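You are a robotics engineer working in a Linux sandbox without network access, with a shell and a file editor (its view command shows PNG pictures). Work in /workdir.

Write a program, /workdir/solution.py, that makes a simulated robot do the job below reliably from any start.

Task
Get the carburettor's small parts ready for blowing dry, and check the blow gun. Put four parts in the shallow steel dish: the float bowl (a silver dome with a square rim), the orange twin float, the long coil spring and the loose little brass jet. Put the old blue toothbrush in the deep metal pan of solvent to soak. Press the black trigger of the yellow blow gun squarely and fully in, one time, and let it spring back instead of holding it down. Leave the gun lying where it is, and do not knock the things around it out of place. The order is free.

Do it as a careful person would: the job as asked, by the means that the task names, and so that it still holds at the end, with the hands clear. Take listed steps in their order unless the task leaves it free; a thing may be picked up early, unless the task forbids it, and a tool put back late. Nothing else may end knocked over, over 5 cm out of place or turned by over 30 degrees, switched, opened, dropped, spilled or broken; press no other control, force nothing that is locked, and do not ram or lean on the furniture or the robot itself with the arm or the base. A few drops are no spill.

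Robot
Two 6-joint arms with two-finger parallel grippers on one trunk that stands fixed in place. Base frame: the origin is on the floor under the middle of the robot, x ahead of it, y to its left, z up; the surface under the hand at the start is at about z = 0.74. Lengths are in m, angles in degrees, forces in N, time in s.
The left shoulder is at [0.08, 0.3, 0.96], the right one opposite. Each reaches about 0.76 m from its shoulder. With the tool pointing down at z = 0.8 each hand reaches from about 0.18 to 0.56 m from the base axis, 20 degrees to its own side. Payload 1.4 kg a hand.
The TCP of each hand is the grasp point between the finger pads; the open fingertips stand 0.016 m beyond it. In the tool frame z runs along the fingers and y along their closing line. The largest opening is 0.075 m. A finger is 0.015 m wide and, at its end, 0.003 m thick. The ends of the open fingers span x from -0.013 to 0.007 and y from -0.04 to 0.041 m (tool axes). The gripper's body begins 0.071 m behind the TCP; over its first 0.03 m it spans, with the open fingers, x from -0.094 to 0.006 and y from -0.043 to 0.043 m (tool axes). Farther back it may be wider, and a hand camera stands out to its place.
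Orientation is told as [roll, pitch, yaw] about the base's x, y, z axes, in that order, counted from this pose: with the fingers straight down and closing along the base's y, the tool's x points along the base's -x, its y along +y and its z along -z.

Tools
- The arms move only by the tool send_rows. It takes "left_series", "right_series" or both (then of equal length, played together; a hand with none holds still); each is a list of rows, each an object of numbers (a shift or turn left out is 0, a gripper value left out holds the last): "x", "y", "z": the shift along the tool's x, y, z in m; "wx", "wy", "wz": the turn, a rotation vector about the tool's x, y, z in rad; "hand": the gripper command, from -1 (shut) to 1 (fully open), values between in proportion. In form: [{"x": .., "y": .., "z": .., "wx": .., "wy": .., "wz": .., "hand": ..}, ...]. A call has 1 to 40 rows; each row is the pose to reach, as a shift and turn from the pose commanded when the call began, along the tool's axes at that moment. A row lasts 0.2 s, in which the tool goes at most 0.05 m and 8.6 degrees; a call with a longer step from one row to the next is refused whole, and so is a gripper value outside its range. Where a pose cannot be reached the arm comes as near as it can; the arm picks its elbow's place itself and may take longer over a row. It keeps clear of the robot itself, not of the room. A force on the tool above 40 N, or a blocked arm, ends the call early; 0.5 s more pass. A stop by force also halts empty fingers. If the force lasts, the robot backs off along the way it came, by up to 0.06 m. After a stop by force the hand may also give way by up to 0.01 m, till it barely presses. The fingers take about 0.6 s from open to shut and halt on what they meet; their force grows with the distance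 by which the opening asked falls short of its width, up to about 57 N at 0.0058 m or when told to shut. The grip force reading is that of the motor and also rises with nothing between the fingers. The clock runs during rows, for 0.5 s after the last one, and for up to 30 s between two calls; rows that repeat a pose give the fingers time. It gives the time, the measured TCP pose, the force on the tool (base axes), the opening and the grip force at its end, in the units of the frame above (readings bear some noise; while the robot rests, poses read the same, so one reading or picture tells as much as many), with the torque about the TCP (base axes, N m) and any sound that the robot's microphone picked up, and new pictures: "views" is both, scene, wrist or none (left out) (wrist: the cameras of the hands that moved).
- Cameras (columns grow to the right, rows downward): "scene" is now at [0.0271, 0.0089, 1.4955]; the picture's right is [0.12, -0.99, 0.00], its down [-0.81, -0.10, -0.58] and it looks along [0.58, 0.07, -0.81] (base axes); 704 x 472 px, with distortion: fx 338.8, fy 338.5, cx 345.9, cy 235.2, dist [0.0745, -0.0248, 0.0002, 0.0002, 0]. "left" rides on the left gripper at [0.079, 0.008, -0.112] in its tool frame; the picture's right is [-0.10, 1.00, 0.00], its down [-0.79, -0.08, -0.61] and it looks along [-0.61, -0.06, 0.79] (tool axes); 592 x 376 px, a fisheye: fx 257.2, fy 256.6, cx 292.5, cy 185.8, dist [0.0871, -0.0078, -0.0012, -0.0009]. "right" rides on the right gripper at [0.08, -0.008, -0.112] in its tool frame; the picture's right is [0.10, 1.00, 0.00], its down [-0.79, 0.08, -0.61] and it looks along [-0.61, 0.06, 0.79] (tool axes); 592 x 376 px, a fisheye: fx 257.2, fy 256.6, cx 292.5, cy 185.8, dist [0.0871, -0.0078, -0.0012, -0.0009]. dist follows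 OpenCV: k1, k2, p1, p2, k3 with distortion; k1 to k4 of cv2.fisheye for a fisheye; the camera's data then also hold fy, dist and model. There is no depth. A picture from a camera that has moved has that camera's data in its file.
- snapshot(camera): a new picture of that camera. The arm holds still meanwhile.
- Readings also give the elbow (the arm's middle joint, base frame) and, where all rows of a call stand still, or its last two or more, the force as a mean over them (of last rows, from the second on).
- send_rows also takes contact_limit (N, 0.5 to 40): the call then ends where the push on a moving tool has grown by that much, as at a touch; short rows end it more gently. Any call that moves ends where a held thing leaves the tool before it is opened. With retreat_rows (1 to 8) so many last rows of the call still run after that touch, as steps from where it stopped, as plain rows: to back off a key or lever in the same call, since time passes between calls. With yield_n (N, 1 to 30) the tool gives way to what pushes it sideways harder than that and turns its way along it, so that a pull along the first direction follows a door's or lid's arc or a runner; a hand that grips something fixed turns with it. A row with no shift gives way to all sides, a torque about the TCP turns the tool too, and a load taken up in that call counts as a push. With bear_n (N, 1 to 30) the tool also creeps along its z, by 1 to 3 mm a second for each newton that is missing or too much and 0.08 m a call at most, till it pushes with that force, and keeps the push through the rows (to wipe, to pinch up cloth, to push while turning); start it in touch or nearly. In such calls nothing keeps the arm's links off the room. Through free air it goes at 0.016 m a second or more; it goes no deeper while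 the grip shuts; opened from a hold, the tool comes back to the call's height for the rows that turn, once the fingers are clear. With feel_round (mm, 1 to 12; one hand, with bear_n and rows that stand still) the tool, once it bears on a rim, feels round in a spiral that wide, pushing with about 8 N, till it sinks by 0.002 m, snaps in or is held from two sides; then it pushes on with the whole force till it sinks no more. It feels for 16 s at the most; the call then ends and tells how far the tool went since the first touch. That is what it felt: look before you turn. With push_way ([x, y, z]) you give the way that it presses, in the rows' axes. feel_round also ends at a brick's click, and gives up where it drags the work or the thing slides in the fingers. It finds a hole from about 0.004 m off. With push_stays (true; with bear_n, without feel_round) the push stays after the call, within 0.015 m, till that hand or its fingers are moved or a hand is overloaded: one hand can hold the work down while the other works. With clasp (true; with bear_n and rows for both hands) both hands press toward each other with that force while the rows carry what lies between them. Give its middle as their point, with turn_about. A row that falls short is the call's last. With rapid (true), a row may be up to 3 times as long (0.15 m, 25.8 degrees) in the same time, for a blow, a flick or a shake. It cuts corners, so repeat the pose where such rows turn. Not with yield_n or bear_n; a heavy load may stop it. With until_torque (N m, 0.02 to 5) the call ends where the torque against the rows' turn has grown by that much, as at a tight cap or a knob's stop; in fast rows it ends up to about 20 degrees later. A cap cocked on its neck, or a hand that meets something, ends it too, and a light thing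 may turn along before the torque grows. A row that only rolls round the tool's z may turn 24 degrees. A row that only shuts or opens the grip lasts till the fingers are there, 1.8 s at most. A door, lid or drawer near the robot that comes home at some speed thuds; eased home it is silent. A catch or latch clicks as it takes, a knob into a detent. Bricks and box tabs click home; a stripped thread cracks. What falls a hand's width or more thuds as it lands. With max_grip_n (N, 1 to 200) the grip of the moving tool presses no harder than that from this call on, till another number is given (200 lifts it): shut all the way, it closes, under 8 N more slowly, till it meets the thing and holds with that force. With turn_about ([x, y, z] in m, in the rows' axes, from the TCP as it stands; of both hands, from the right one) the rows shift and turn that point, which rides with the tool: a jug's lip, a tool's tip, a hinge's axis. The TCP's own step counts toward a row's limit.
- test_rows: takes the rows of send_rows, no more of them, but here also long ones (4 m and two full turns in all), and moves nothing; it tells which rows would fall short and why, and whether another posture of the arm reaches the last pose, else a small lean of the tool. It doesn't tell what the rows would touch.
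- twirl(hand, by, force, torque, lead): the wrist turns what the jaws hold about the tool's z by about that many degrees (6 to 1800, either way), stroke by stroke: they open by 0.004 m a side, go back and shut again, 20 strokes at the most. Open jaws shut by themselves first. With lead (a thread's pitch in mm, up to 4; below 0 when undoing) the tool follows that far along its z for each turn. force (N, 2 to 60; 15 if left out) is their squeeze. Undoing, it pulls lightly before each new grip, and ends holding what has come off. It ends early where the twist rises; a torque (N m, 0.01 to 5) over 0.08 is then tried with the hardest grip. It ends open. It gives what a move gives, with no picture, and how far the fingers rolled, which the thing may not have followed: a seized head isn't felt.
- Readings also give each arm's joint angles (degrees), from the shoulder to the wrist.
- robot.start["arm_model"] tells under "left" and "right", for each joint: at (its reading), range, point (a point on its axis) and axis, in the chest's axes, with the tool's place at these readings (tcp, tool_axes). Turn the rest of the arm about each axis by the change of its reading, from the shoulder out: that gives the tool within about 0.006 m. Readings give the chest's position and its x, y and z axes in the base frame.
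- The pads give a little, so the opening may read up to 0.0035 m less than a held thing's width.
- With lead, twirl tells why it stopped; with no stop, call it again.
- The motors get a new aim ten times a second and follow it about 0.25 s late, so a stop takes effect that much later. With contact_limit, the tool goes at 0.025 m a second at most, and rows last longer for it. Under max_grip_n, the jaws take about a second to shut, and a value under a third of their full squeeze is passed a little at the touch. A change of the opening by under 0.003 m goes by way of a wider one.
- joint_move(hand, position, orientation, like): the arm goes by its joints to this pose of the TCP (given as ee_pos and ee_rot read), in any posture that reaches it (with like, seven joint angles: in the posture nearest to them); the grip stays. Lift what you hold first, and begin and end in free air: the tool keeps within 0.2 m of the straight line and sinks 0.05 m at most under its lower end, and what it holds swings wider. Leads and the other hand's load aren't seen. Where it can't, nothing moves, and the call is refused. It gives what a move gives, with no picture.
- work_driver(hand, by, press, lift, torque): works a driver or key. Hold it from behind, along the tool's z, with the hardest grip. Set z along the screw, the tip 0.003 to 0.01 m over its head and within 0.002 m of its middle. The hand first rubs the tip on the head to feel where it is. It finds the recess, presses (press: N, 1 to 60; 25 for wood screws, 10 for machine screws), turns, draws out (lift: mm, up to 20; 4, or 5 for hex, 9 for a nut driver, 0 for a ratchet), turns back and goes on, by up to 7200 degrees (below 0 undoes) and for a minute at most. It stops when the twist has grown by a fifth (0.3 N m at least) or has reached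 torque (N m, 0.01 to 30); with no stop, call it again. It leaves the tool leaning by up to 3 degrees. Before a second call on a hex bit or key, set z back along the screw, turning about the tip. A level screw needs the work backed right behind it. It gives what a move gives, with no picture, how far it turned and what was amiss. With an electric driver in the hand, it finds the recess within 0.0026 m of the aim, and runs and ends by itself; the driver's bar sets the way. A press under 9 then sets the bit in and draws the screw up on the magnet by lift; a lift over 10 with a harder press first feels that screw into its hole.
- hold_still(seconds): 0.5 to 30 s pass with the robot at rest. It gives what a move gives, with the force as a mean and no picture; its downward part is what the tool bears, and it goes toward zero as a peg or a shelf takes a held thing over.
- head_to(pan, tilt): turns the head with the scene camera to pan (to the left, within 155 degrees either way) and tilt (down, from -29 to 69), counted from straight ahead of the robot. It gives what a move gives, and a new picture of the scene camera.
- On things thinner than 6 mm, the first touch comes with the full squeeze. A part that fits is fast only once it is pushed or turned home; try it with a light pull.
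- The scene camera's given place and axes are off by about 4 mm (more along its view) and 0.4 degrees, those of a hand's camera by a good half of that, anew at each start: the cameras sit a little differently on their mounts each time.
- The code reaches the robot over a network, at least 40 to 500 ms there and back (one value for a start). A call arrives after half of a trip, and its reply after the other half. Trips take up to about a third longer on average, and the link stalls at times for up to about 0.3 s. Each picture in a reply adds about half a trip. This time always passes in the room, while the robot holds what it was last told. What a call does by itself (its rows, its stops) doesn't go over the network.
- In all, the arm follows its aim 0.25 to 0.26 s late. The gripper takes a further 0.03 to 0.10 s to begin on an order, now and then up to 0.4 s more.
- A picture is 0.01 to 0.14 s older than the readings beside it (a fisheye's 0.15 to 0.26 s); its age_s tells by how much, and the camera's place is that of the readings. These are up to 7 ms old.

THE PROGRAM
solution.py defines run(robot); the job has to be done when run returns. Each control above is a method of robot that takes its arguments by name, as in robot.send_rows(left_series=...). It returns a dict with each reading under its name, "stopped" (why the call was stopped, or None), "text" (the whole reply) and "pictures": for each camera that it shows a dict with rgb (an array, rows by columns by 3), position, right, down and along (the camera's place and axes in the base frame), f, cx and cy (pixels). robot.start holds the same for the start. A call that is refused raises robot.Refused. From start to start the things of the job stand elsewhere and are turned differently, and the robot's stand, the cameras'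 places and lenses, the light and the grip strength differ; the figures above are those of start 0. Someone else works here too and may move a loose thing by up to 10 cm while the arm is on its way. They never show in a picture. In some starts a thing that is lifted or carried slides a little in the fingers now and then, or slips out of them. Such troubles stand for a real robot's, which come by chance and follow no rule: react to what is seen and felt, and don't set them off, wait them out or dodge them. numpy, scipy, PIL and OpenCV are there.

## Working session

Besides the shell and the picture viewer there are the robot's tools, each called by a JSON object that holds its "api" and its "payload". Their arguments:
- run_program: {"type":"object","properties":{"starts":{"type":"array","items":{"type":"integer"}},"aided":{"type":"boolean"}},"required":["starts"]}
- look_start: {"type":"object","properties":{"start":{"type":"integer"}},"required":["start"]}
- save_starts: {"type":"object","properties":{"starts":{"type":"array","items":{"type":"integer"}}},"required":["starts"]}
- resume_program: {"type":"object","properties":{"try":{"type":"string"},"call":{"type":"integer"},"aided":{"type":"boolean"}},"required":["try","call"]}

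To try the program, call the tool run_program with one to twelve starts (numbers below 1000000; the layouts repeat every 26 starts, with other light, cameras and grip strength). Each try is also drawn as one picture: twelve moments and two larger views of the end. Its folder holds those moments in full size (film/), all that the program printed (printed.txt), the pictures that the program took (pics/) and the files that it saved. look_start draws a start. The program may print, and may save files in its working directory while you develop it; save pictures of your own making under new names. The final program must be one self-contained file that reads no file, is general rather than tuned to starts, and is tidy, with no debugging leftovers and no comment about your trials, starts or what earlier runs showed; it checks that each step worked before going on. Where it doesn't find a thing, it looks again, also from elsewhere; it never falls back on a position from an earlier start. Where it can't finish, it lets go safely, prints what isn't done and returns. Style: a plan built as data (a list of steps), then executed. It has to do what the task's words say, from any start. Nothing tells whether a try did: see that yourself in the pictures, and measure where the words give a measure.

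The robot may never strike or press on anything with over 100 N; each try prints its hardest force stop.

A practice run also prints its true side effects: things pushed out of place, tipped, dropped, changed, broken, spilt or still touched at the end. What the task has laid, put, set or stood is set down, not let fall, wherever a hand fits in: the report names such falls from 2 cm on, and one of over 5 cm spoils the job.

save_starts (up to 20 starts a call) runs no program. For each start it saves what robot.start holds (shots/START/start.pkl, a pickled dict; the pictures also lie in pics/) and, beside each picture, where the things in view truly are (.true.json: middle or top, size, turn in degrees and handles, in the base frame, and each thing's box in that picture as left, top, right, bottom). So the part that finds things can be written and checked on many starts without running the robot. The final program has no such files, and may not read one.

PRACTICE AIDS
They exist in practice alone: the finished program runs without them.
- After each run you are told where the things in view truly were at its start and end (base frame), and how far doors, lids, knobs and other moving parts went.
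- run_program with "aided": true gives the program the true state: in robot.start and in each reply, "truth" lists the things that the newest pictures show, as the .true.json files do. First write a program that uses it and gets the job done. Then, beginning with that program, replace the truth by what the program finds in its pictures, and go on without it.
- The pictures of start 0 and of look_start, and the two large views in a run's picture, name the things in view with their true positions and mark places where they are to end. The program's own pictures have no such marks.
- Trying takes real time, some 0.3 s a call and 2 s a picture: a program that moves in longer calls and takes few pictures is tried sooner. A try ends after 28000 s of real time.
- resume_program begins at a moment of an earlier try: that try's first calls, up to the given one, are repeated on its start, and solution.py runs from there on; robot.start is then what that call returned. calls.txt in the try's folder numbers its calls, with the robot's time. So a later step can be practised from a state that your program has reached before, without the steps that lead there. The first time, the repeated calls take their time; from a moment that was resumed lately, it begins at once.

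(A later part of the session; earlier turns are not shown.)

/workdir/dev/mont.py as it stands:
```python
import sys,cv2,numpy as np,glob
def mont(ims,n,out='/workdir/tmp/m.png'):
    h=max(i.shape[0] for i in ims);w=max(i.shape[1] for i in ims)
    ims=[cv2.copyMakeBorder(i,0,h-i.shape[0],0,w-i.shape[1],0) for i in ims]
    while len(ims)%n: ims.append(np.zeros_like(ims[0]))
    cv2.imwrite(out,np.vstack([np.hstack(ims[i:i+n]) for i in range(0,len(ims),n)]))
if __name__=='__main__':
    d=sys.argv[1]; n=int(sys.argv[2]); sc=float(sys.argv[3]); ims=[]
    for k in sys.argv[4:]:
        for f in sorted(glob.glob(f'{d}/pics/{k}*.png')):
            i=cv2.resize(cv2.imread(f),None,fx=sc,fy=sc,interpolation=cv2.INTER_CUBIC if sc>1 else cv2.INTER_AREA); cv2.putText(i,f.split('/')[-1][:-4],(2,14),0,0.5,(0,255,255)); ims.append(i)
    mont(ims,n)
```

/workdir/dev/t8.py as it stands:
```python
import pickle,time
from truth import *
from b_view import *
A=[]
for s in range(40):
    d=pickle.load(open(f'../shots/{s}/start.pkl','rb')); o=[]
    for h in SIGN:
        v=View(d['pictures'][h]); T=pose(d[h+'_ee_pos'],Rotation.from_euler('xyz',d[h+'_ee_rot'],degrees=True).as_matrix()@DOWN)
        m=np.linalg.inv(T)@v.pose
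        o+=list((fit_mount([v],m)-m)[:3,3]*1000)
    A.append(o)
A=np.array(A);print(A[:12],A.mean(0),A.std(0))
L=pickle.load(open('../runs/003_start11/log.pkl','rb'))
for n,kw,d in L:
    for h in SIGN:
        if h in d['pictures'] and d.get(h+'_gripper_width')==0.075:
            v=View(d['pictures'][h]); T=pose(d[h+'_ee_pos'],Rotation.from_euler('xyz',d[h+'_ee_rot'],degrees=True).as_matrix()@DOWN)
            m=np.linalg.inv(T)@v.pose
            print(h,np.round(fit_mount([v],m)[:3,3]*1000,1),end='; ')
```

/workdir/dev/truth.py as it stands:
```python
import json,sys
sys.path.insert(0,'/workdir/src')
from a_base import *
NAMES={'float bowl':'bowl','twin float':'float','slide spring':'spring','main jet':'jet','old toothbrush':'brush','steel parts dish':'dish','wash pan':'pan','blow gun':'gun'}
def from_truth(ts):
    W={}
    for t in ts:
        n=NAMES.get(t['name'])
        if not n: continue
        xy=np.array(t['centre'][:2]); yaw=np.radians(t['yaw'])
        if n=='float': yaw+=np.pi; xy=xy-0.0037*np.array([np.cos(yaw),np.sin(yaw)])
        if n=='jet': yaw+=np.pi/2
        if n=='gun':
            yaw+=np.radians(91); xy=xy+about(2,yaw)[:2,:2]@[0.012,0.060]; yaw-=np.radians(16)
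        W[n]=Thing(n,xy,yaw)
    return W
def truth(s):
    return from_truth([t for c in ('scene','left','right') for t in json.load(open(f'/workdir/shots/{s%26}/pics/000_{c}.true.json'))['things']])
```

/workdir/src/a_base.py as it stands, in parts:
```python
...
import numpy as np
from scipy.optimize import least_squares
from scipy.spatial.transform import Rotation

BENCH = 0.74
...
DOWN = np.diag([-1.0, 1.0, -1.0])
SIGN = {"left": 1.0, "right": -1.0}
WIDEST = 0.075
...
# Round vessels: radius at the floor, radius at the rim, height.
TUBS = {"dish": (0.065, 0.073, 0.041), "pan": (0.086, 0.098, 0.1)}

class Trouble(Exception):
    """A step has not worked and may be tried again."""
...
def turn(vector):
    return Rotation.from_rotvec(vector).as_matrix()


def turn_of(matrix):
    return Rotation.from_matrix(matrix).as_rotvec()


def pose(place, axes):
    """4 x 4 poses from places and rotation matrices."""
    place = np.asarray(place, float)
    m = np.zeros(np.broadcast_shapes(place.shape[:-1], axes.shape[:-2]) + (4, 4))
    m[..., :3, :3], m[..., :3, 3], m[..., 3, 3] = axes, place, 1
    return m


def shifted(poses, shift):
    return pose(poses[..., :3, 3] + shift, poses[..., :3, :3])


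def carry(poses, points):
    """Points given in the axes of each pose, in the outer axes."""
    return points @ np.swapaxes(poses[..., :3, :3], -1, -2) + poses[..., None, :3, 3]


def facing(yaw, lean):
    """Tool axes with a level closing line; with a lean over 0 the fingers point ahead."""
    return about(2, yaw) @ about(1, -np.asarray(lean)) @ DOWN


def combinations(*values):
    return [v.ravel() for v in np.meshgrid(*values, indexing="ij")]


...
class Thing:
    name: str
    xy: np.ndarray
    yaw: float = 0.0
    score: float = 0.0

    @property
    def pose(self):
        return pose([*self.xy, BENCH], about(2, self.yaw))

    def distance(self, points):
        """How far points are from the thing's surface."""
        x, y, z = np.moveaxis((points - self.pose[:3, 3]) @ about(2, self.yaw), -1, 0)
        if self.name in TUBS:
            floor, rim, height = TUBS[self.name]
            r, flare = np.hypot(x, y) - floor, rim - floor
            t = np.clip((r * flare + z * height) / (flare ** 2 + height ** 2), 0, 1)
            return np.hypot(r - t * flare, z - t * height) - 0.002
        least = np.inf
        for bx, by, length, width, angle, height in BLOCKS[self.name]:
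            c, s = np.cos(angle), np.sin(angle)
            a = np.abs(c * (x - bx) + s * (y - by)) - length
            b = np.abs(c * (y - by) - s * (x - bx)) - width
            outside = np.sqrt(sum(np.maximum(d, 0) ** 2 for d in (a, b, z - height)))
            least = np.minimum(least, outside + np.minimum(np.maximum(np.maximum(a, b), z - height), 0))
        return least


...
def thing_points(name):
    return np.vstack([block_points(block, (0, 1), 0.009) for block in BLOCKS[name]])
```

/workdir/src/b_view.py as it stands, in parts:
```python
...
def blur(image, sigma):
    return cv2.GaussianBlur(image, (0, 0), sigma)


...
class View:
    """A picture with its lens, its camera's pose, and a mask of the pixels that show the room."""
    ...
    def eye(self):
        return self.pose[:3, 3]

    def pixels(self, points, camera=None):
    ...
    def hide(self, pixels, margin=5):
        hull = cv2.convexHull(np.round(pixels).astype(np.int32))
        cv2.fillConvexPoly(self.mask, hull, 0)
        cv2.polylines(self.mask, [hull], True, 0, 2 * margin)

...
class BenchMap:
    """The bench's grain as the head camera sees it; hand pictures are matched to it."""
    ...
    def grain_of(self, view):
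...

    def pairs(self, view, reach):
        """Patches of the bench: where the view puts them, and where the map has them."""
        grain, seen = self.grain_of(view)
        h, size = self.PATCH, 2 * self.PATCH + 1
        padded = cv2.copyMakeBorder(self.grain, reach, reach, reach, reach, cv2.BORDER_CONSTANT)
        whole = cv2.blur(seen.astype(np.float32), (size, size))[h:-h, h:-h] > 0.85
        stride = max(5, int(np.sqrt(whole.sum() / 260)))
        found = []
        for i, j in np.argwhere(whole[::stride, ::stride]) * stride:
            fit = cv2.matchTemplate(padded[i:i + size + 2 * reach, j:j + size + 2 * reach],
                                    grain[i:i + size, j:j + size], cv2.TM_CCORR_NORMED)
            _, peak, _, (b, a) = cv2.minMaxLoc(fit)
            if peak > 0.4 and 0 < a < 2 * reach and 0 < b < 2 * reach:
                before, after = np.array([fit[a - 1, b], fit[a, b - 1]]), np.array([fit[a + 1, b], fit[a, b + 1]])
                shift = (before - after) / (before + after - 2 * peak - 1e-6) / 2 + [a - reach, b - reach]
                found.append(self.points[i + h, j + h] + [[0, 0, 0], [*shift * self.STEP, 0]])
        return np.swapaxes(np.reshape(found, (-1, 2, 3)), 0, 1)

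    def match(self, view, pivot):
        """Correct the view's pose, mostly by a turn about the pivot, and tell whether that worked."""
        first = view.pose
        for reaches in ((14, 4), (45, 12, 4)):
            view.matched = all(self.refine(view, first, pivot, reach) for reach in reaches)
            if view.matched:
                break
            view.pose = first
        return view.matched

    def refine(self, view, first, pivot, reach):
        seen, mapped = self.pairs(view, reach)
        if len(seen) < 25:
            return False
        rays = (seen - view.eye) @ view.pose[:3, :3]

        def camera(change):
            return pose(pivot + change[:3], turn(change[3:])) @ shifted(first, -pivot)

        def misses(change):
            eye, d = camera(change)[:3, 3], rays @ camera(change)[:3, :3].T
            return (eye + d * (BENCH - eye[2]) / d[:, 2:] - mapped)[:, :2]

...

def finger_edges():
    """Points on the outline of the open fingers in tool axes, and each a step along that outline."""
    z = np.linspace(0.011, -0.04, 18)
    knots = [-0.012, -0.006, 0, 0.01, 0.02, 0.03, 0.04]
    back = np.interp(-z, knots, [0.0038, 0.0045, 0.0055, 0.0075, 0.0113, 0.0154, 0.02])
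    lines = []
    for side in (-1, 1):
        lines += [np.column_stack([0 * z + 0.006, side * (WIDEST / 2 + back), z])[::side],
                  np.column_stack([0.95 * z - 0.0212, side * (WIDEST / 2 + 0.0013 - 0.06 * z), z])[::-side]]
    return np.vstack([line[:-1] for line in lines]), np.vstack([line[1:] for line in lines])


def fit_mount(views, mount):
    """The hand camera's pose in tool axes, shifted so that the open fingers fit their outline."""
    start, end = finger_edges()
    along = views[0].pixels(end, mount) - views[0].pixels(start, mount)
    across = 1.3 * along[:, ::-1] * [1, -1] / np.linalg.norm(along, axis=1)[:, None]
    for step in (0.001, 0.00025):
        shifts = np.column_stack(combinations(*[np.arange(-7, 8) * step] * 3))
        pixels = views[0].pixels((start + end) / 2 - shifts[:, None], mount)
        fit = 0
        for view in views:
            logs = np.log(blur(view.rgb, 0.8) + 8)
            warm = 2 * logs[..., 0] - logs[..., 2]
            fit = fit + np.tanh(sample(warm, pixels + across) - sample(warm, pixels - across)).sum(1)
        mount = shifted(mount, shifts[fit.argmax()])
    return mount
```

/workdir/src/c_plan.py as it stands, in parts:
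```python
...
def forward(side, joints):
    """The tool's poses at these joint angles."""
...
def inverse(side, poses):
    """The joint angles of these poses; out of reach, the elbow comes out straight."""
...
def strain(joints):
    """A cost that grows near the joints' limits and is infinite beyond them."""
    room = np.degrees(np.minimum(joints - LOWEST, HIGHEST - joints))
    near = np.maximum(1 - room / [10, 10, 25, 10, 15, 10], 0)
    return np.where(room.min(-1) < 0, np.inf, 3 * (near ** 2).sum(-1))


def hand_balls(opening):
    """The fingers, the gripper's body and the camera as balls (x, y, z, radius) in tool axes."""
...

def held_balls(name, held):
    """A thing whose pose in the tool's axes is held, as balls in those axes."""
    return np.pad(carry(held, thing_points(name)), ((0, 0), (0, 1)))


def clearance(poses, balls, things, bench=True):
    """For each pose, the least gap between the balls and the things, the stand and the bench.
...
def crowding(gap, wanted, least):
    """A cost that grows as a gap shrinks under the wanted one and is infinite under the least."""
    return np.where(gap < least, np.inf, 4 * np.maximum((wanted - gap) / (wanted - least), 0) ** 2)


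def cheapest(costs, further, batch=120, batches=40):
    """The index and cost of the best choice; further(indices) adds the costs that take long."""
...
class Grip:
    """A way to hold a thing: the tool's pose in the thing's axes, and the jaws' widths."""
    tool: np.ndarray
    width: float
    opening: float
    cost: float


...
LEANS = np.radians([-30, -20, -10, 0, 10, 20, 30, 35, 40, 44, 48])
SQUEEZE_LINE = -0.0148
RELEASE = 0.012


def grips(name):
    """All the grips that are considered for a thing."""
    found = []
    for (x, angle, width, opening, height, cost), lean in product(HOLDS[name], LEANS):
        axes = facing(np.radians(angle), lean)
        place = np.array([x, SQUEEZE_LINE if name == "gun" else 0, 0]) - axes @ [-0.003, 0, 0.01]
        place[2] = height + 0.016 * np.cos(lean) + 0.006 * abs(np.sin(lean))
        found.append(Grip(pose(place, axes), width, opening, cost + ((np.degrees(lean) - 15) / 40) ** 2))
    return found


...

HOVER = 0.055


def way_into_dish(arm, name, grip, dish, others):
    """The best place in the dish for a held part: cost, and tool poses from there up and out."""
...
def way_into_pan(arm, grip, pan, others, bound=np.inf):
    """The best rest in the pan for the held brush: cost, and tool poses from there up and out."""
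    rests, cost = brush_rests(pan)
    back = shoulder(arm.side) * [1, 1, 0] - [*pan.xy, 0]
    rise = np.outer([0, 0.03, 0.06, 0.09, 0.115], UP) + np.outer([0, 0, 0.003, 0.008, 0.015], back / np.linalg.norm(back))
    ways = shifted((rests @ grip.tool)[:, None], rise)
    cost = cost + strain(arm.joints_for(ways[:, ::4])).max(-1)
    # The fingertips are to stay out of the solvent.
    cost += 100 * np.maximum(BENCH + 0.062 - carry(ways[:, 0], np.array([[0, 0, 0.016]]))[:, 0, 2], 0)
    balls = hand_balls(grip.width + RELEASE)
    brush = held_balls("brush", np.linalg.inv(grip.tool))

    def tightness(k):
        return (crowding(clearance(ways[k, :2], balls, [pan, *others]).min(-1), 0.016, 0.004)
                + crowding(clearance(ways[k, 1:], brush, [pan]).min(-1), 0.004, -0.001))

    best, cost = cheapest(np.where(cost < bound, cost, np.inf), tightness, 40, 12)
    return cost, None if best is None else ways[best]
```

```bash
cd /workdir; sed -i '/^WIDEST = 0.075/d' src/c_plan.py; sed -i 's/^SIGN = {"left": 1.0, "right": -1.0}/SIGN = {"left": 1.0, "right": -1.0}\nWIDEST = 0.075/' src/a_base.py; cd dev; time python3 t8.py
```

```text
[[ 0.    1.   -0.75 -1.   -0.25 -4.25]
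 [-0.5  -0.75  0.25  2.75 -0.25  0.75]
 [ 0.   -1.25 -0.25  0.   -0.75  3.  ]
 [-2.   -0.25 -0.75  1.5  -1.   -2.  ]
 [ 0.75  1.25 -2.5   4.5   1.25 -6.25]
 [ 0.75 -1.5  -3.   -1.75  0.    4.75]
 [ 0.75 -1.25 -4.   -3.    0.75 -0.75]
 [ 1.75  0.25 -1.   -0.25  0.5   1.5 ]
 [ 1.5   1.   -2.5  -2.75  2.    3.75]
 [-0.75  3.75  0.5   0.5   0.5  -1.  ]
 [ 0.25  5.75 -0.25  4.75  1.75 -0.75]
 [ 3.   -1.5  -1.25 -1.5   1.5  -0.25]] [ 0.59375  0.5     -1.00625  0.4375   0.0875  -0.45   ] [2.13869667 1.79147286 2.43251895 1.8292331  1.49848882 2.74214788]
left [  82.4    6.8 -112.6]; right [  78.5   -6.  -112.2]; right [  78.5   -5.9 -111.8]; right [  78.4   -5.9 -112.1]; right [  78.5   -5.9 -112.4]; right [  78.8   -5.8 -113. ]; right [  78.3   -5.8 -111.8]; right [  78.8   -5.8 -112. ]; right [  78.3   -6.  -111.7]; right [  78.1   -6.  -114.9]; right [  78.8   -6.  -113.3]; right [  78.6   -6.  -112.4]; left [  82.2    7.  -112.3]; left [  82.3    7.  -112.9]; left [  82.8    7.1 -113.8]; left [  82.8    6.9 -114.4]; left [  83.1    7.2 -115.4]; left [  82.4    6.9 -112. ]; left [  82.5    6.9 -112.2]; left [  82.8    7.1 -112.9]; right [  78.8   -5.8 -112.7]; 
real	0m5.868s
user	0m5.246s
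sys	0m1.117s
```

View /workdir/start0/pics/000_scene.png

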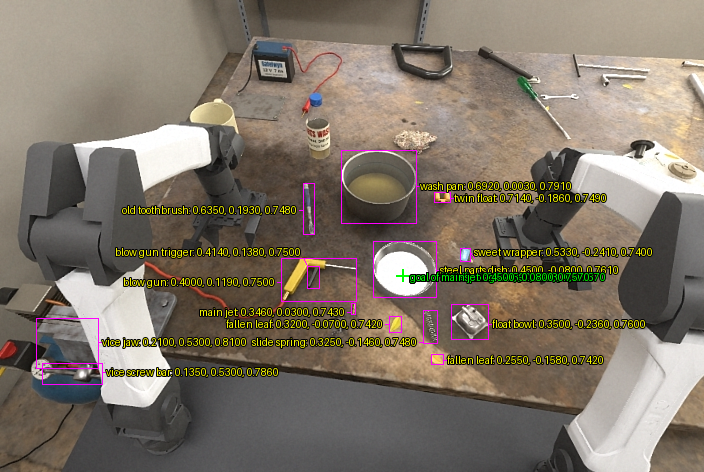

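```bash
cd /workdir; df -h . | tail -1; ls runs/004_start11/pics | grep png | tr '\n' ' '; cat > dev/t9.py <<'E'
import pickle,time
from truth import *
from b_view import *
from c_plan import *
from mont import mont
L=pickle.load(open('../runs/004_start11/log.pkl','rb'))
ims=[];last=None
sc=[View(d['pictures']['scene']) for n,k,d in L if n.startswith('head_to')][0]
M=BenchMap(sc)
for i,(n,kw,d) in enumerate(L):
    if 'left_ee_pos' in d: last=d
    h='left'
    if h in d['pictures']:
        v=View(d['pictures'][h]); T=pose(last[h+'_ee_pos'],Rotation.from_euler('xyz',last[h+'_ee_rot'],degrees=True).as_matrix()@DOWN)
        if i==0: m=fit_mount([v],np.linalg.inv(T)@v.pose)
        w=last[h+'_gripper_width']; B=hand_balls(w); im=d['pictures'][h]['rgb'][...,::-1].copy()
        for s in (-1,1): v.hide(v.pixels(B[(B[:,3]==0)&(B[:,1]*s>0),:3],m))
        v.pose=T@m; p0=v.pose; t0=time.time(); ok=M.match(v,T[:3,3]); T2=v.pose@np.linalg.inv(m)
        print(i,w,ok,np.round((T2-T)[:3,3]*1000,1),np.round(np.degrees(turn_of(T2[:3,:3]@T[:3,:3].T)),1),round(time.time()-t0,2))
        if i in (6,31,32,58,66):
            cs,_=cv2.findContours((v.mask<.5).astype(np.uint8),cv2.RETR_LIST,cv2.CHAIN_APPROX_NONE); cv2.drawContours(im,cs,-1,(0,255,0),1); ims.append(im)
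mont(ims,2)
E
cd dev; python3 t9.py
```

```text
/dev/vda        252G  1.6G   80G   2% /
000_left.png 000_right.png 000_scene.png 005_scene.png 007_left.png 010_left.png 012_left.png 015_left.png 017_left.png 019_left.png 022_left.png 025_left.png 027_left.png 030_left.png 032_left.png 034_left.png 037_left.png 039_left.png 042_left.png 044_left.png 047_left.png 049_left.png 051_left.png 054_left.png 056_left.png 059_left.png 061_left.png 064_left.png 066_left.png 067_left.png 069_left.png 070_left.png 071_left.png 072_left.png 073_left.png 075_left.png 076_left.png 078_left.png 0 0.075 True [ 5.4 -3.2 -1.4] [-1.4 -5.   3.1] 1.32
6 0.075 True [ 2.8 -3.7  1.1] [-2.8 -4.2  2.7] 0.62
8 0.075 True [ 3.  -3.7  1. ] [-2.8 -4.2  2.7] 0.64
10 0.075 False [ 0. -0.  0.] [0. 0. 0.] 1.15
12 0.075 False [-0.  0.  0.] [0. 0. 0.] 1.21
14 0.075 False [0. 0. 0.] [-0.  0. -0.] 1.0
16 0.075 False [0. 0. 0.] [-0. -0.  0.] 0.94
18 0.075 False [0. 0. 0.] [0. 0. 0.] 0.94
20 0.075 True [ 5.5 -2.1  4.8] [-2.1 -4.6  2.2] 0.6
22 0.075 True [ 7.1 -2.3  3.5] [-1.5 -3.4  2.3] 0.49
24 0.075 True [ 6.6 -2.1  4.3] [-1.7 -4.2  2.2] 0.54
26 0.075 True [ 7.5 -0.2  3. ] [-1.2 -3.4  2.6] 0.5
28 0.075 True [ 6. -0.  5.] [-2.1 -4.7  2.5] 0.6
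30 0.075 True [ 5.7 -0.1  5.4] [-2.1 -4.7  2.5] 1.56
32 0.038 True [ 5.9 -0.7  3.5] [-2.1 -4.7  2.7] 0.61
34 0.038 True [ 5.9 -0.5  3.8] [-2.1 -4.6  2.7] 0.6
36 0.038 True [ 5.9 -0.7  3.7] [-2.1 -4.6  2.6] 0.6
38 0.038 True [ 6.2 -0.6  2.1] [-1.6 -4.   2.7] 0.62
40 0.038 True [ 6.9 -1.   0.8] [-0.8 -2.1  2.9] 0.62
42 0.038 True [ 6.  -0.5  3.8] [-2.1 -4.7  2.6] 2.0
44 0.038 True [ 5.4 -1.   3.1] [-2.1 -4.7  2.6] 0.64
46 0.075 True [ 2.8 -8.1 -3.5] [-2.9 -3.8  3.1] 0.65
48 0.075 True [ 2.3 -8.6 -2.8] [-3.1 -3.6  3. ] 0.61
50 0.075 True [ 2.3 -9.4 -3. ] [-3.  -3.6  2.9] 0.55
52 0.075 False [0. 0. 0.] [0. 0. 0.] 1.13
54 0.075 True [  2.5 -10.1  -5.4] [-1.3 -2.4  2.9] 0.63
55 0.06 True [ 2.6 -8.7 -3. ] [-2.8 -3.8  2.9] 0.64
56 0.055 True [ 2.4 -8.7 -3.1] [-3.1 -3.7  2.9] 0.63
57 0.052 True [ 2.4 -9.1 -3.2] [-2.7 -3.5  2.9] 0.62
58 0.0485 True [ 2.5 -8.7 -3.1] [-3.1 -3.7  2.8] 0.64
59 0.0445 True [ 2.7 -8.3 -3.1] [-3.2 -3.9  2.9] 0.48
60 0.0444 True [ 2.5 -8.7 -3. ] [-3.  -3.8  2.8] 0.47
61 0.0443 True [ 2.5 -8.7 -3. ] [-3.1 -3.9  2.8] 0.49
62 0.075 False [0. 0. 0.] [-0. -0. -0.] 0.93
64 0.075 True [ 2.7 -9.2 -3.5] [-2.9 -3.7  3. ] 0.45
```

View /workdir/tmp/m.png

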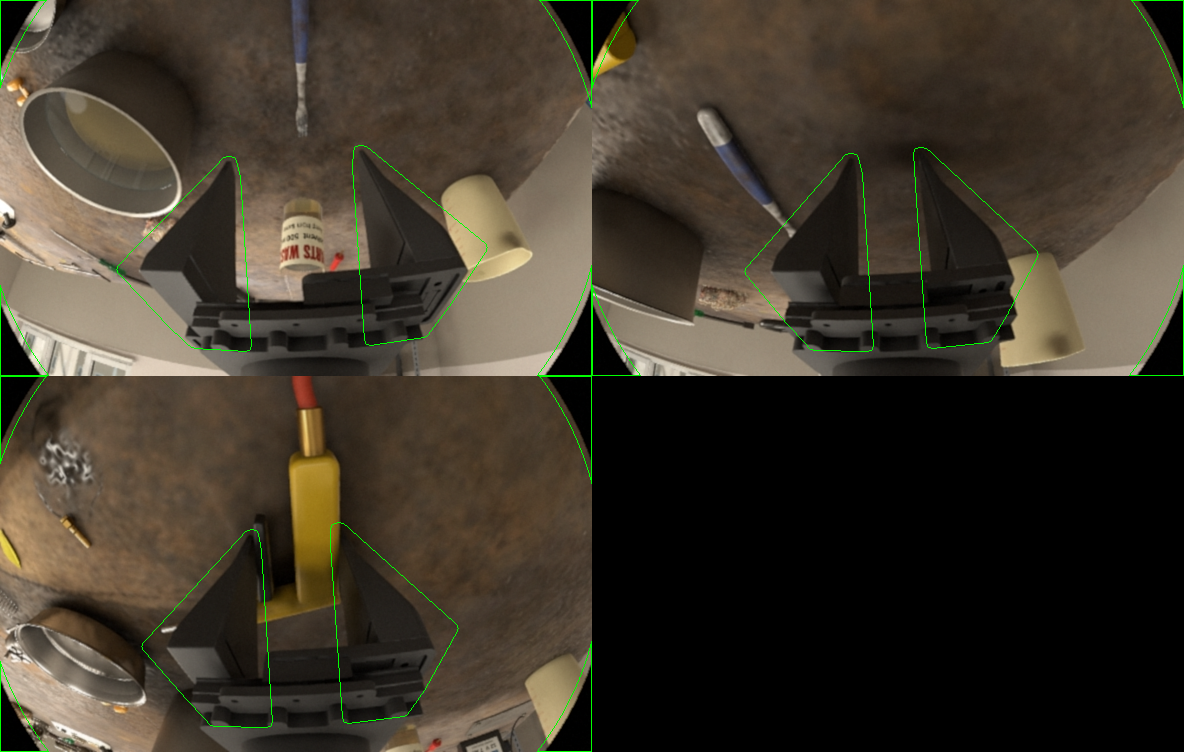

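```bash
cd /workdir; cat > dev/t9.py <<'E'
import pickle,time
from truth import *
import b_view
from b_view import *
from c_plan import *
from mont import mont
L=pickle.load(open('../runs/004_start11/log.pkl','rb'))
ims=[];last=None
sc=[View(d['pictures']['scene']) for n,k,d in L if n.startswith('head_to')][0]
M=BenchMap(sc)
op=M.pairs
def pairs(v,reach):
    a,b=op(v,reach); e=np.linalg.norm(a-b,axis=1); print('   ',reach,len(a),(e<.0025).sum(),end=';'); M.last=(a,b); return a,b
M.pairs=pairs
for i,(n,kw,d) in enumerate(L):
    if 'left_ee_pos' in d: last=d
    h='left'
    if h in d['pictures'] and i in (0,6,10,14,30,42,50,52,62):
        v=View(d['pictures'][h]); T=pose(last[h+'_ee_pos'],Rotation.from_euler('xyz',last[h+'_ee_rot'],degrees=True).as_matrix()@DOWN)
        if i==0: m=fit_mount([v],np.linalg.inv(T)@v.pose)
        w=last[h+'_gripper_width']; B=hand_balls(w); im=d['pictures'][h]['rgb'][...,::-1].copy()
        for s in (-1,1): v.hide(v.pixels(B[(B[:,3]==0)&(B[:,1]*s>0),:3],m))
        v.hide(v.pixels(np.column_stack(combinations([0.006,-0.03],[-0.045,0.045],[-0.055,-0.11])),m))
        v.pose=T@m; p0=v.pose; t0=time.time(); ok=M.match(v,T[:3,3]); T2=v.pose@np.linalg.inv(m)
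        print(i,w,ok,np.round((T2-T)[:3,3]*1000,1),np.round(np.degrees(turn_of(T2[:3,:3]@T[:3,:3].T)),1),round(time.time()-t0,2))
        if i in (10,30,52,62):
            v.pose=pose(T[:3,3]+[.003,-.006,0],turn(np.radians([-3,-4,3]))@T[:3,:3])@m
            a,b=pairs(v,14)
            for p,q in zip(v.pixels(a),v.pixels(b)): cv2.circle(im,p.astype(int),2,(0,0,255)); cv2.line(im,p.astype(int),q.astype(int),(0,255,255))
            cs,_=cv2.findContours((v.mask<.5).astype(np.uint8),cv2.RETR_LIST,cv2.CHAIN_APPROX_NONE); cv2.drawContours(im,cs,-1,(0,255,0),1); ims.append(im)
mont(ims,2)
E
cd dev; python3 t9.py
```

```text
    14 77 1;    45 250 0;    12 218 148;    4 188 150;0 0.075 True [ 5.5 -3.1 -1.3] [-1.4 -4.9  3. ] 1.36
    14 114 0;    4 137 125;6 0.075 True [ 3.  -3.7  1.1] [-2.8 -4.2  2.7] 0.59
    14 84 0;    45 243 0;10 0.075 False [ 0. -0.  0.] [0. 0. 0.] 0.96
    14 98 0;    14 85 1;    45 234 0;14 0.075 False [0. 0. 0.] [-0.  0. -0.] 0.94
    14 132 2;    4 190 168;30 0.075 True [ 5.6 -0.1  5.5] [-2.1 -4.7  2.4] 0.61
    14 174 0;    14 117 3;    4 93 48;42 0.038 True [ 5.8 -0.5  3.3] [-1.9 -4.4  2.5] 0.5
    14 164 0;    4 170 105;50 0.075 True [ 2.2 -9.2 -3. ] [-3.1 -3.7  2.9] 0.47
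    14 180 4;    4 130 65;52 0.075 True [ 2.3 -9.2 -2.9] [-3.1 -3.7  2.8] 0.49
    14 184 20;    14 169 2;    4 118 59;62 0.075 True [ 2.4 -9.1 -3.1] [-2.9 -3.6  2.8] 0.51
    14 169 17;
```

View /workdir/tmp/m.png

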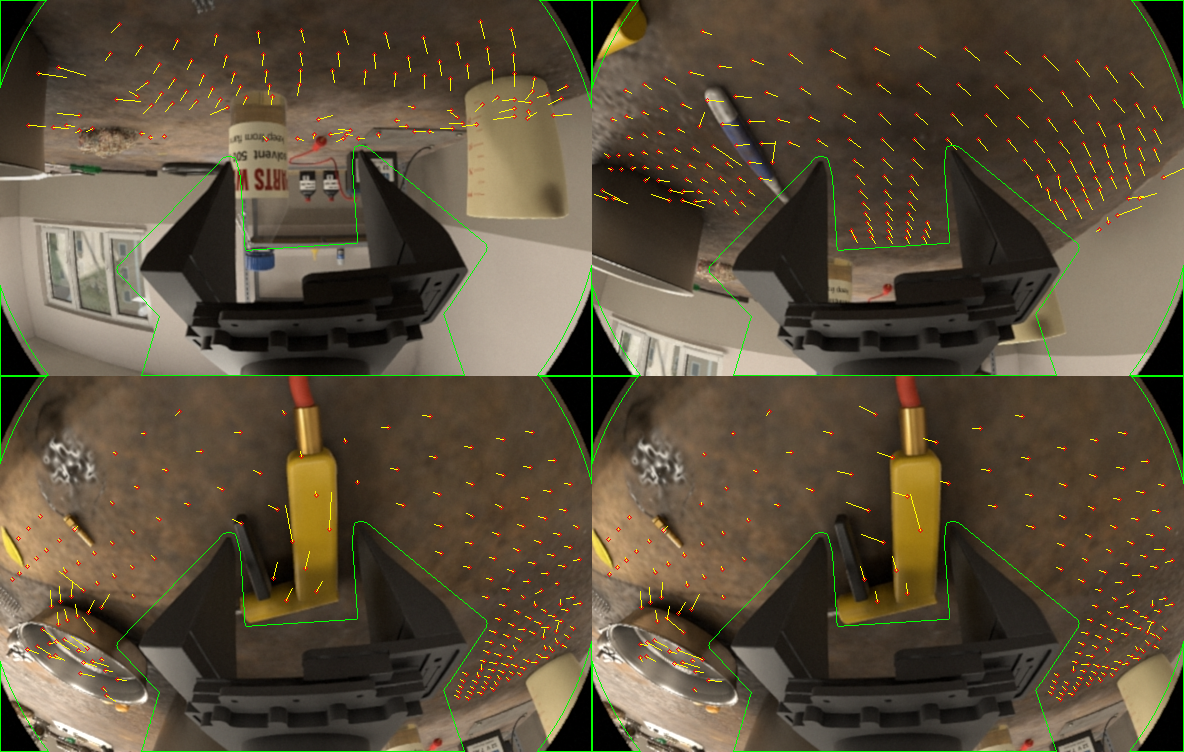

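```bash
cd /workdir; python3 - <<'E'
s=open('src/b_view.py').read()
a=s.index('    def pairs(self, view, reach):'); b=s.index('def finger_edges')
s=s[:a]+'''    def pairs(self, view, reach):
        """Patches from all over the picture: where the view puts them, and where the map has them."""
        grain, seen = self.grain_of(view)
        h, size = self.PATCH, 2 * self.PATCH + 1
        padded = cv2.copyMakeBorder(self.grain, reach, reach, reach, reach, cv2.BORDER_CONSTANT)
        corners = 5 * np.argwhere(cv2.blur(seen.astype(np.float32), (size, size))[h:-h:5, h:-h:5] > 0.8)
        tiles = view.pixels(self.points[corners[:, 0] + h, corners[:, 1] + h]) // 16
        found = []
        for i, j in corners[np.unique(tiles, axis=0, return_index=True)[1]]:
            fit = cv2.matchTemplate(padded[i:i + size + 2 * reach, j:j + size + 2 * reach],
                                    grain[i:i + size, j:j + size], cv2.TM_CCORR_NORMED)
            _, peak, _, (b, a) = cv2.minMaxLoc(fit)
            if peak > 0.4 and 0 < a < 2 * reach and 0 < b < 2 * reach:
                before, after = fit[[a - 1, a], [b, b - 1]], fit[[a + 1, a], [b, b + 1]]
                shift = (before - after) / (before + after - 2 * peak - 1e-6) / 2 + [a - reach, b - reach]
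                found.append(self.points[i + h, j + h] + [[0, 0, 0], [*shift * self.STEP, 0]])
        return np.swapaxes(np.reshape(found, (-1, 2, 3)), 0, 1)

    def match(self, view, pivot):
        """Correct the view's pose, mostly by a turn about the pivot, and tell whether that worked."""
        first = view.pose
        for reaches in ((12, 4), (45, 12, 4)):
            view.matched = all(self.refine(view, pivot, reach) for reach in reaches)
            if view.matched:
                break
            view.pose = first
        return view.matched

    def refine(self, view, pivot, reach):
        """Give the view the pose on which most patches agree, and tell whether enough do."""
        seen, mapped = self.pairs(view, reach)
        if len(seen) < 20:
            return False
        noise = np.hypot(0.8, 0.0008 * view.focal[0] / np.linalg.norm(seen - view.eye, axis=1))[:, None]
        pixels = view.pixels(seen)

        def camera(change):
            return pose(pivot + 0.004 * change[:3], turn(0.03 * change[3:])) @ shifted(view.pose, -pivot)

        def misses(change):
            return (pixels - view.pixels(mapped, camera(change))) / noise

        def solve(weights, miss):
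            normal = np.einsum("...n,nia,nib->...ab", weights, slopes, slopes, optimize=True) + np.eye(6)
            return np.linalg.solve(normal, (weights @ np.einsum("nia,ni->na", slopes, miss))[..., None])[..., 0]

        miss = misses(np.zeros(6))
        slopes = np.dstack([(miss - misses(0.01 * unit)) / 0.01 for unit in np.eye(6)])
        fours = np.argsort(np.random.default_rng(0).random((400, len(seen)))) < 4
        guesses = solve(4.0 * fours, miss)
        left = np.linalg.norm(miss[..., None] - slopes @ guesses.T, axis=1)
        change = guesses[np.minimum(left, 4).sum(0).argmin()]
        for scale in (4, 3, 2, 1.5, 1.5):
            miss = misses(change)
            change = change + solve(1 / (1 + (miss ** 2).sum(1) / scale ** 2) ** 2, miss)
        agreed = (np.linalg.norm(misses(change), axis=1) < 2).sum()
        view.pose = camera(change)
        return agreed >= (max(25, 0.45 * len(seen)) if reach < 10 else max(12, 0.15 * len(seen)))


'''+s[b:]
s=s.replace('''    for step in (0.001, 0.00025):
        shifts = np.column_stack(combinations(*[np.arange(-7, 8) * step] * 3))
        pixels = views[0].pixels((start + end) / 2 - shifts[:, None], mount)
        fit = 0
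''','''    best = np.zeros(3)
    for step in (0.001, 0.00025):
        shifts = best + np.column_stack(combinations(*[np.arange(-7, 8) * step] * 3))
        pixels = views[0].pixels((start + end) / 2 - shifts[:, None], mount)
        fit = -len(views) * (shifts ** 2).sum(1) / 0.004 ** 2
''').replace('''        mount = shifted(mount, shifts[fit.argmax()])
    return mount''','''        best = shifts[fit.argmax()]
    return shifted(mount, best)''')
open('src/b_view.py','w').write(s)
s=open('src/a_base.py').read().replace('from scipy.optimize import least_squares\n','')
open('src/a_base.py','w').write(s)
E
cd dev; sed -i 's/i in (0,6,10,14,30,42,50,52,62)/i in (0,6,10,12,14,16,18,30,32,42,50,52,62)/; s/\[-0.055,-0.11\]/[-0.06,-0.11]/' t9.py; python3 t9.py; python3 t8.py | tail -2
```

```text
    12 99 3;    4 308 217;0 0.075 True [ 5.2 -2.8 -1. ] [-1.4 -5.   3. ] 0.8
    12 220 1;    4 285 257;6 0.075 True [ 2.2 -3.5  1.7] [-2.8 -4.2  2.7] 0.84
    12 81 0;    4 179 121;10 0.075 True [-1.7 -3.7 13.4] [-3.1 -4.2  0.8] 0.63
    14 163 2;    12 106 1;    4 190 129;12 0.075 True [-1.3 -3.3 13.4] [-3.2 -4.3  0.7] 0.63
    12 116 2;    4 197 116;14 0.075 True [-2.1 -3.2 13.4] [-3.1 -4.3  0.7] 0.62
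    12 122 0;    4 133 70;16 0.075 True [ 0.3 -2.5 12.8] [-3.2 -4.   0.8] 0.62
    12 122 0;    4 130 75;18 0.075 True [-0.6 -0.8 12.8] [-3.  -4.3  1.4] 0.63
    12 287 4;    4 341 294;30 0.075 True [ 5.  -0.1  5.9] [-2.1 -4.7  2.4] 0.69
    14 339 0;    12 317 4;    4 332 289;32 0.038 True [ 5.4 -0.7  4. ] [-2.1 -4.7  2.7] 0.59
    12 285 8;    4 284 240;42 0.038 True [ 5.4 -0.5  4.2] [-2.1 -4.7  2.6] 0.55
    12 361 1;    4 353 288;50 0.075 True [ 1.8 -9.3 -2.4] [-3.  -3.7  2.9] 0.64
    12 347 17;    4 321 257;52 0.075 True [ 1.9 -9.1 -2.3] [-3.  -3.7  2.8] 0.62
    14 369 75;    12 343 4;    4 312 247;62 0.075 True [ 2.  -9.  -2.6] [-2.9 -3.7  2.9] 0.61
    14 354 60; [ 2.75 -1.5  -0.75 -1.5   1.5  -0.25]] [ 0.51875  0.475   -0.775    0.35625  0.0875  -0.2    ] [1.99952143 1.80952342 1.85977149 1.75168446 1.47642939 2.14927313]
left [  82.1    6.8 -112.1]; right [  78.5   -6.  -112.2]; right [  78.5   -5.9 -111.8]; right [  78.4   -5.9 -112.1]; right [  78.7   -5.9 -112.9]; right [  78.8   -5.8 -112.3]; right [  78.3   -5.8 -111.8]; right [  78.8   -5.8 -112. ]; right [  78.3   -6.  -111.7]; right [  78.1   -6.  -114.9]; right [  78.5   -6.  -112.5]; right [  78.6   -6.  -112.4]; left [  82.2    7.  -112.3]; left [  82.1    7.  -112.4]; left [  82.3    6.9 -112.3]; left [  82.3    6.9 -112.9]; left [  82.4    6.9 -112.6]; left [  82.4    6.9 -112. ]; left [  82.5    6.9 -112.2]; left [  82.5    6.9 -112.2]; right [  78.8   -5.8 -112.4]; 
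```

```bash
cd /workdir; cat > src/d_arm.py <<'E'
from b_view import *
from c_plan import *

# ---------------------------------------------------------------- moving an arm

# How far friction keeps each joint behind its command while its angle rises or falls.
LAG_RISING = np.radians([0.3, 0.65, 0.25, 0.3, 0.3, 0.25])
LAG_FALLING = np.radians([0.25, 0.75, 0.55, 0.4, 0.3, 0.35])
RAISES = np.radians([0, 2, 4, 7, 11, 16, 24, 34])


class Arm:
    """One arm. Poses are in the bench map; twist and shift lead there from the arm's readings."""

    def __init__(self, robot, side):
        self.robot, self.side, self.reply = robot, side, robot.start
        self.command, self.lead = self.reading, np.zeros(6)
        self.twist, self.shift = np.eye(3), np.zeros(3)
        self.open_views = [View(robot.start["pictures"][side])]
        self.mount = self.given_mount = np.linalg.inv(self.reading) @ self.open_views[0].pose
        self.grip = None

    @property
    def reading(self):
        axes = Rotation.from_euler("xyz", self.reply[f"{self.side}_ee_rot"], degrees=True).as_matrix()
        return pose(self.reply[f"{self.side}_ee_pos"], axes @ DOWN)

    @property
    def width(self):
        return self.reply[f"{self.side}_gripper_width"]

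    @property
    def joints(self):
        return inverse(self.side, self.reading)

    @property
    def tool(self):
        return self.poses_at(self.joints)

    def poses_at(self, joints):
        read = forward(self.side, joints)
        return pose(read[..., :3, 3] + self.shift, self.twist @ read[..., :3, :3])

    def joints_for(self, poses):
        return inverse(self.side, pose(poses[..., :3, 3] - self.shift, self.twist.T @ poses[..., :3, :3]))

    def send(self, rows, **options):
        self.reply = self.robot.send_rows(**{f"{self.side}_series": rows}, **options)
        stopped = self.reply["stopped"]
        if stopped or "out of reach" in self.reply["text"]:
            self.command, self.lead = self.reading, np.zeros(6)
        if self.grip and not self.grip.fits(self.width):
            name, self.grip = self.grip.name, None
            raise Trouble(f"the {name} is not in the fingers")
        if stopped:
            raise Trouble(f"the {self.side} arm was stopped: {stopped}")

    def path(self, stations, pace):
        """Joint angles for each row, from here through the stations, with a pause at each."""
        rows = [self.joints]
        for station in stations:
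            poses = forward(self.side, np.linspace(rows[-1], station, 11))
            shifts = np.linalg.norm(np.diff(poses[:, :3, 3], axis=0), axis=1)
            turns = np.linalg.norm(turn_of((np.linalg.inv(poses[:-1]) @ poses[1:])[:, :3, :3]), axis=1)
            count = int(10 * max(shifts.max() / 0.04, turns.max() / 0.12) / pace) + 2
            rows += [*np.linspace(rows[-1], station, count)[1:], station]
        return np.array(rows)

    def follow(self, stations, pace):
        """Move through joint angles; the command leads by the joints' lag and by what is amiss now."""
        path = self.path(stations, pace)
        amiss = inverse(self.side, self.command) - path[0] - self.lead
        commands = []
        for before, joints in zip(path, [*path[1:], path[-1]]):
            self.lead = np.clip(self.lead + np.clip(8 * (joints - before), -0.012, 0.012), -LAG_FALLING, LAG_RISING)
            commands.append(forward(self.side, joints + self.lead + amiss))
        for k in range(0, len(commands), 40):
            steps = np.linalg.inv(self.command) @ commands[k:k + 40]
            self.command = commands[k:k + 40][-1]
            self.send([dict(zip(("x", "y", "z", "wx", "wy", "wz"), row.tolist()))
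                       for row in np.hstack([steps[:, :3, 3], turn_of(steps[:, :3, :3])])])

    def move(self, *poses):
        """Go slowly through poses near by."""
        self.follow(self.joints_for(np.array(poses)), 0.3)

    def settle(self, goal, tolerance=0.0015):
        for _ in range(3):
            self.move(goal)
            if np.linalg.norm((self.tool - goal)[:3, 3]) < tolerance:
                break

    def travel(self, goal, things):
        """Swing to the goal, with the shoulder raised as far as the things on the way ask."""
        first, last = self.joints, self.joints_for(goal)
        balls = np.vstack([hand_balls(self.width), *([self.grip.balls] if self.grip else [])])
        margin, pace = (0.016, 0.55) if self.grip else (0.03, 0.9)
        best = (-np.inf, None)
        for raises in sorted(product(RAISES, RAISES), key=sum):
            stations = [*([first, last] - np.outer(raises, np.eye(6)[1])), last]
            poses = self.poses_at(self.path(stations, 0.3))
            gap, places = clearance(poses, balls, things), poses[:, :3, 3]
            at_ends = gap[[0, -1]] + 0.2 * np.linalg.norm(places[:, None] - places[[0, -1]], axis=2) - 0.003
            spare = (gap - np.minimum(at_ends.min(1), margin)).min()
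            best = max(best, (spare, stations), key=lambda choice: choice[0])
            if spare > 0:
                break
        self.follow(best[1], pace)

    def open(self, width):
        """Let go, or make ready to grip."""
        self.grip = None
        self.send([jaws(width)] * 2)

    def close(self, grip):
        self.grip = grip
        self.send([jaws(0)] * 3, max_grip_n=GRIP_FORCE)

    def look(self, bench):
        """Take a picture with the hand's camera, and learn from it where the hand is."""
        view = View(self.robot.snapshot(camera=self.side)["pictures"][self.side])
        if self.width > WIDEST - 0.0003 and len(self.open_views) < 4:
            self.open_views.append(view)
            self.mount = fit_mount(self.open_views, self.given_mount)
        balls = hand_balls(self.width)
        fingers = [balls[(balls[:, 3] == 0) & (balls[:, 1] * side >= 0), :3] for side in (-1, 1)]
        body = np.column_stack(combinations([0.006, -0.03], [-0.045, 0.045], [-0.06, -0.11]))
        for part in (*fingers, body):
            view.hide(view.pixels(part, self.mount))
        view.pose = self.tool @ self.mount
        if bench.match(view, self.tool[:3, 3]):
            tool = view.pose @ np.linalg.inv(self.mount)
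            self.twist, self.shift = tool[:3, :3] @ self.reading[:3, :3].T, (tool - self.reading)[:3, 3]
        return view


GRIP_FORCE = 20


def jaws(width):
    return {"hand": float(np.clip(2 * width / WIDEST - 1, -1, 1))}
E
python3 - <<'E'
s=open('/workdir/src/c_plan.py').read()
s=s.replace('''def held_balls(name, held):
    """A thing whose pose in the tool's axes is held, as balls in those axes."""
    return np.pad(carry(held, thing_points(name)), ((0, 0), (0, 1)))


''','')
s=s.replace('''    tool: np.ndarray
    width: float
    opening: float
    cost: float
''','''    name: str
    tool: np.ndarray
    width: float
    opening: float
    cost: float

    @property
    def balls(self):
        """The held thing as balls in tool axes."""
        return np.pad(carry(np.linalg.inv(self.tool), thing_points(self.name)), ((0, 0), (0, 1)))

    def fits(self, width):
        return max(0.001, 0.25 * self.width) < width < self.width + 0.012
''')
s=s.replace("Grip(pose(place","Grip(name, pose(place")
s=s.replace("HOVER = 0.055\n\n\n","").replace("RELEASE = 0.012\n","RELEASE = 0.012\nHOVER = 0.055\n")
s=s.replace('''    brush = held_balls("brush", np.linalg.inv(grip.tool))\n''','').replace("ways[k, 1:], brush,","ways[k, 1:], grip.balls,")
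s=s.rstrip()+'''


def lookout(arm, xy, things, distance=0.25, heading=0.0):
    """The cost and the tool's pose of the best stand from which this hand's camera sees a spot."""
    yaw, lean, far = combinations(np.radians(np.arange(-90, 91, 15)), LEANS, distance * np.array([0.9, 1, 1.15, 1.4]))
    axes = facing(yaw, lean)
    sight = arm.mount[:3, 3] + np.outer(far, [-0.3, 0, 0.954])
    poses = pose([*xy, BENCH] - np.einsum("nij,nj->ni", axes, sight), axes)
    cost = strain(arm.joints_for(poses)) + (yaw - heading) ** 2 + 2 * (lean + 0.2) ** 2 + 4 * np.abs(far / distance - 1)
    best, cost = cheapest(cost, lambda k: crowding(clearance(poses[k], hand_balls(WIDEST), things), 0.06, 0.025))
    return cost, None if best is None else poses[best]
'''
open('/workdir/src/c_plan.py','w').write(s)
s=open('/workdir/src/a_base.py').read()
s=s.replace('"pan": (0.086, 0.098, 0.1)}','"pan": (0.086, 0.098, 0.1), "bottle": (0.036, 0.036, 0.195)}')
open('/workdir/src/a_base.py','w').write(s)
E
python3 - <<'E'
import json
t=json.load(open('/workdir/shots/3/pics/000_scene.true.json'))
print([k for k in t]);
for x in t['things']: print(x)
E
```

```text
['time_s', 'things']
{'name': 'float bowl', 'centre': [0.259, -0.178, 0.76], 'size': [0.061, 0.059, 0.04], 'yaw': -65.0, 'tilt': 0, 'foot_top_z': [0.74, 0.78], 'box': [358, 330, 391, 364]}
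{'name': 'steel parts dish', 'centre': [0.4, -0.03, 0.761], 'size': [0.15, 0.146, 0.042], 'yaw': -90.0, 'tilt': 0, 'foot_top_z': [0.74, 0.782], 'box': [269, 279, 330, 335]}
{'name': 'twin float', 'centre': [0.613, -0.243, 0.749], 'size': [0.035, 0.041, 0.018], 'yaw': 49.0, 'tilt': 0, 'foot_top_z': [0.74, 0.758], 'box': [345, 224, 358, 238]}
{'name': 'slide spring', 'centre': [0.357, -0.176, 0.748], 'size': [0.072, 0.015, 0.015], 'yaw': -21.0, 'tilt': 0, 'foot_top_z': [0.74, 0.755], 'box': [357, 296, 363, 324]}
{'name': 'main jet', 'centre': [0.296, 0.08, 0.743], 'size': [0.007, 0.008, 0.028], 'yaw': -90.0, 'tilt': 85, 'foot_top_z': [0.738, 0.749], 'box': [262, 359, 267, 372]}
{'name': 'old toothbrush', 'centre': [0.534, 0.256, 0.748], 'size': [0.19, 0.015, 0.017], 'yaw': 9.0, 'tilt': 0, 'foot_top_z': [0.74, 0.757], 'handles': [[0.496, 0.25, 0.744]], 'box': [174, 269, 193, 330]}
{'name': 'wash pan', 'centre': [0.69, -0.009, 0.791], 'size': [0.202, 0.197, 0.102], 'yaw': 79.0, 'tilt': 0, 'foot_top_z': [0.74, 0.842], 'box': [232, 186, 304, 254]}
{'name': 'blow gun trigger', 'centre': [0.364, 0.188, 0.75], 'handles': [[0.352, 0.192, 0.75]], 'moves': 'turns', 'axis': [0.0, 0.0, -1.0], 'pivot': [0.393, 0.183, 0.75], 'now': -0.0, 'shut_open': [0.0, 18.0], 'box': [208, 338, 217, 366]}
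{'name': 'blow gun', 'centre': [0.35, 0.169, 0.75], 'size': [0.167, 0.12, 0.021], 'yaw': -91.0, 'tilt': 0, 'foot_top_z': [0.74, 0.761], 'box': [182, 323, 256, 393]}
{'name': 'pebble', 'centre': [0.462, -0.203, 0.742], 'size': [0.016, 0.013, 0.008], 'yaw': -40.0, 'tilt': 25, 'foot_top_z': [0.734, 0.749]}
{'name': 'sweet wrapper', 'centre': [0.483, -0.191, 0.74], 'corners': [[0.505, -0.188, 0.74], [0.466, -0.176, 0.74], [0.461, -0.194, 0.74], [0.499, -0.205, 0.74]], 'top_z': 0.74, 'own_corners': [[0.461, -0.194, 0.74], [0.499, -0.205, 0.74], [0.505, -0.188, 0.74], [0.466, -0.176, 0.74]], 'lies_open': 1.0, 'box': [347, 264, 353, 276]}
{'name': 'fallen leaf', 'centre': [0.205, -0.108, 0.742], 'size': [0.03, 0.018, 0.003], 'yaw': -125.0, 'tilt': 0, 'foot_top_z': [0.74, 0.743], 'box': [348, 373, 361, 383]}
{'name': 'fallen leaf', 'centre': [0.27, -0.02, 0.742], 'size': [0.046, 0.016, 0.003], 'yaw': 153.0, 'tilt': 0, 'foot_top_z': [0.74, 0.743], 'box': [305, 352, 314, 372]}
{'name': 'vice jaw', 'centre': [0.16, 0.58, 0.81], 'moves': 'slides', 'axis': [-1.0, 0.0, 0.0], 'now': 0.0, 'shut_open': [0.0, 0.08]}
{'name': 'bottle cap', 'centre': [0.82, 0.25, 0.933], 'size': [0.034, 0.034, 0.016], 'yaw': -90.0, 'tilt': 0, 'foot_top_z': [0.925, 0.941], 'box': [149, 167, 165, 180]}
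{'name': 'solvent bottle', 'centre': [0.82, 0.25, 0.839], 'size': [0.068, 0.068, 0.198], 'yaw': -90.0, 'tilt': 0, 'foot_top_z': [0.74, 0.938], 'box': [152, 175, 197, 228]}
```

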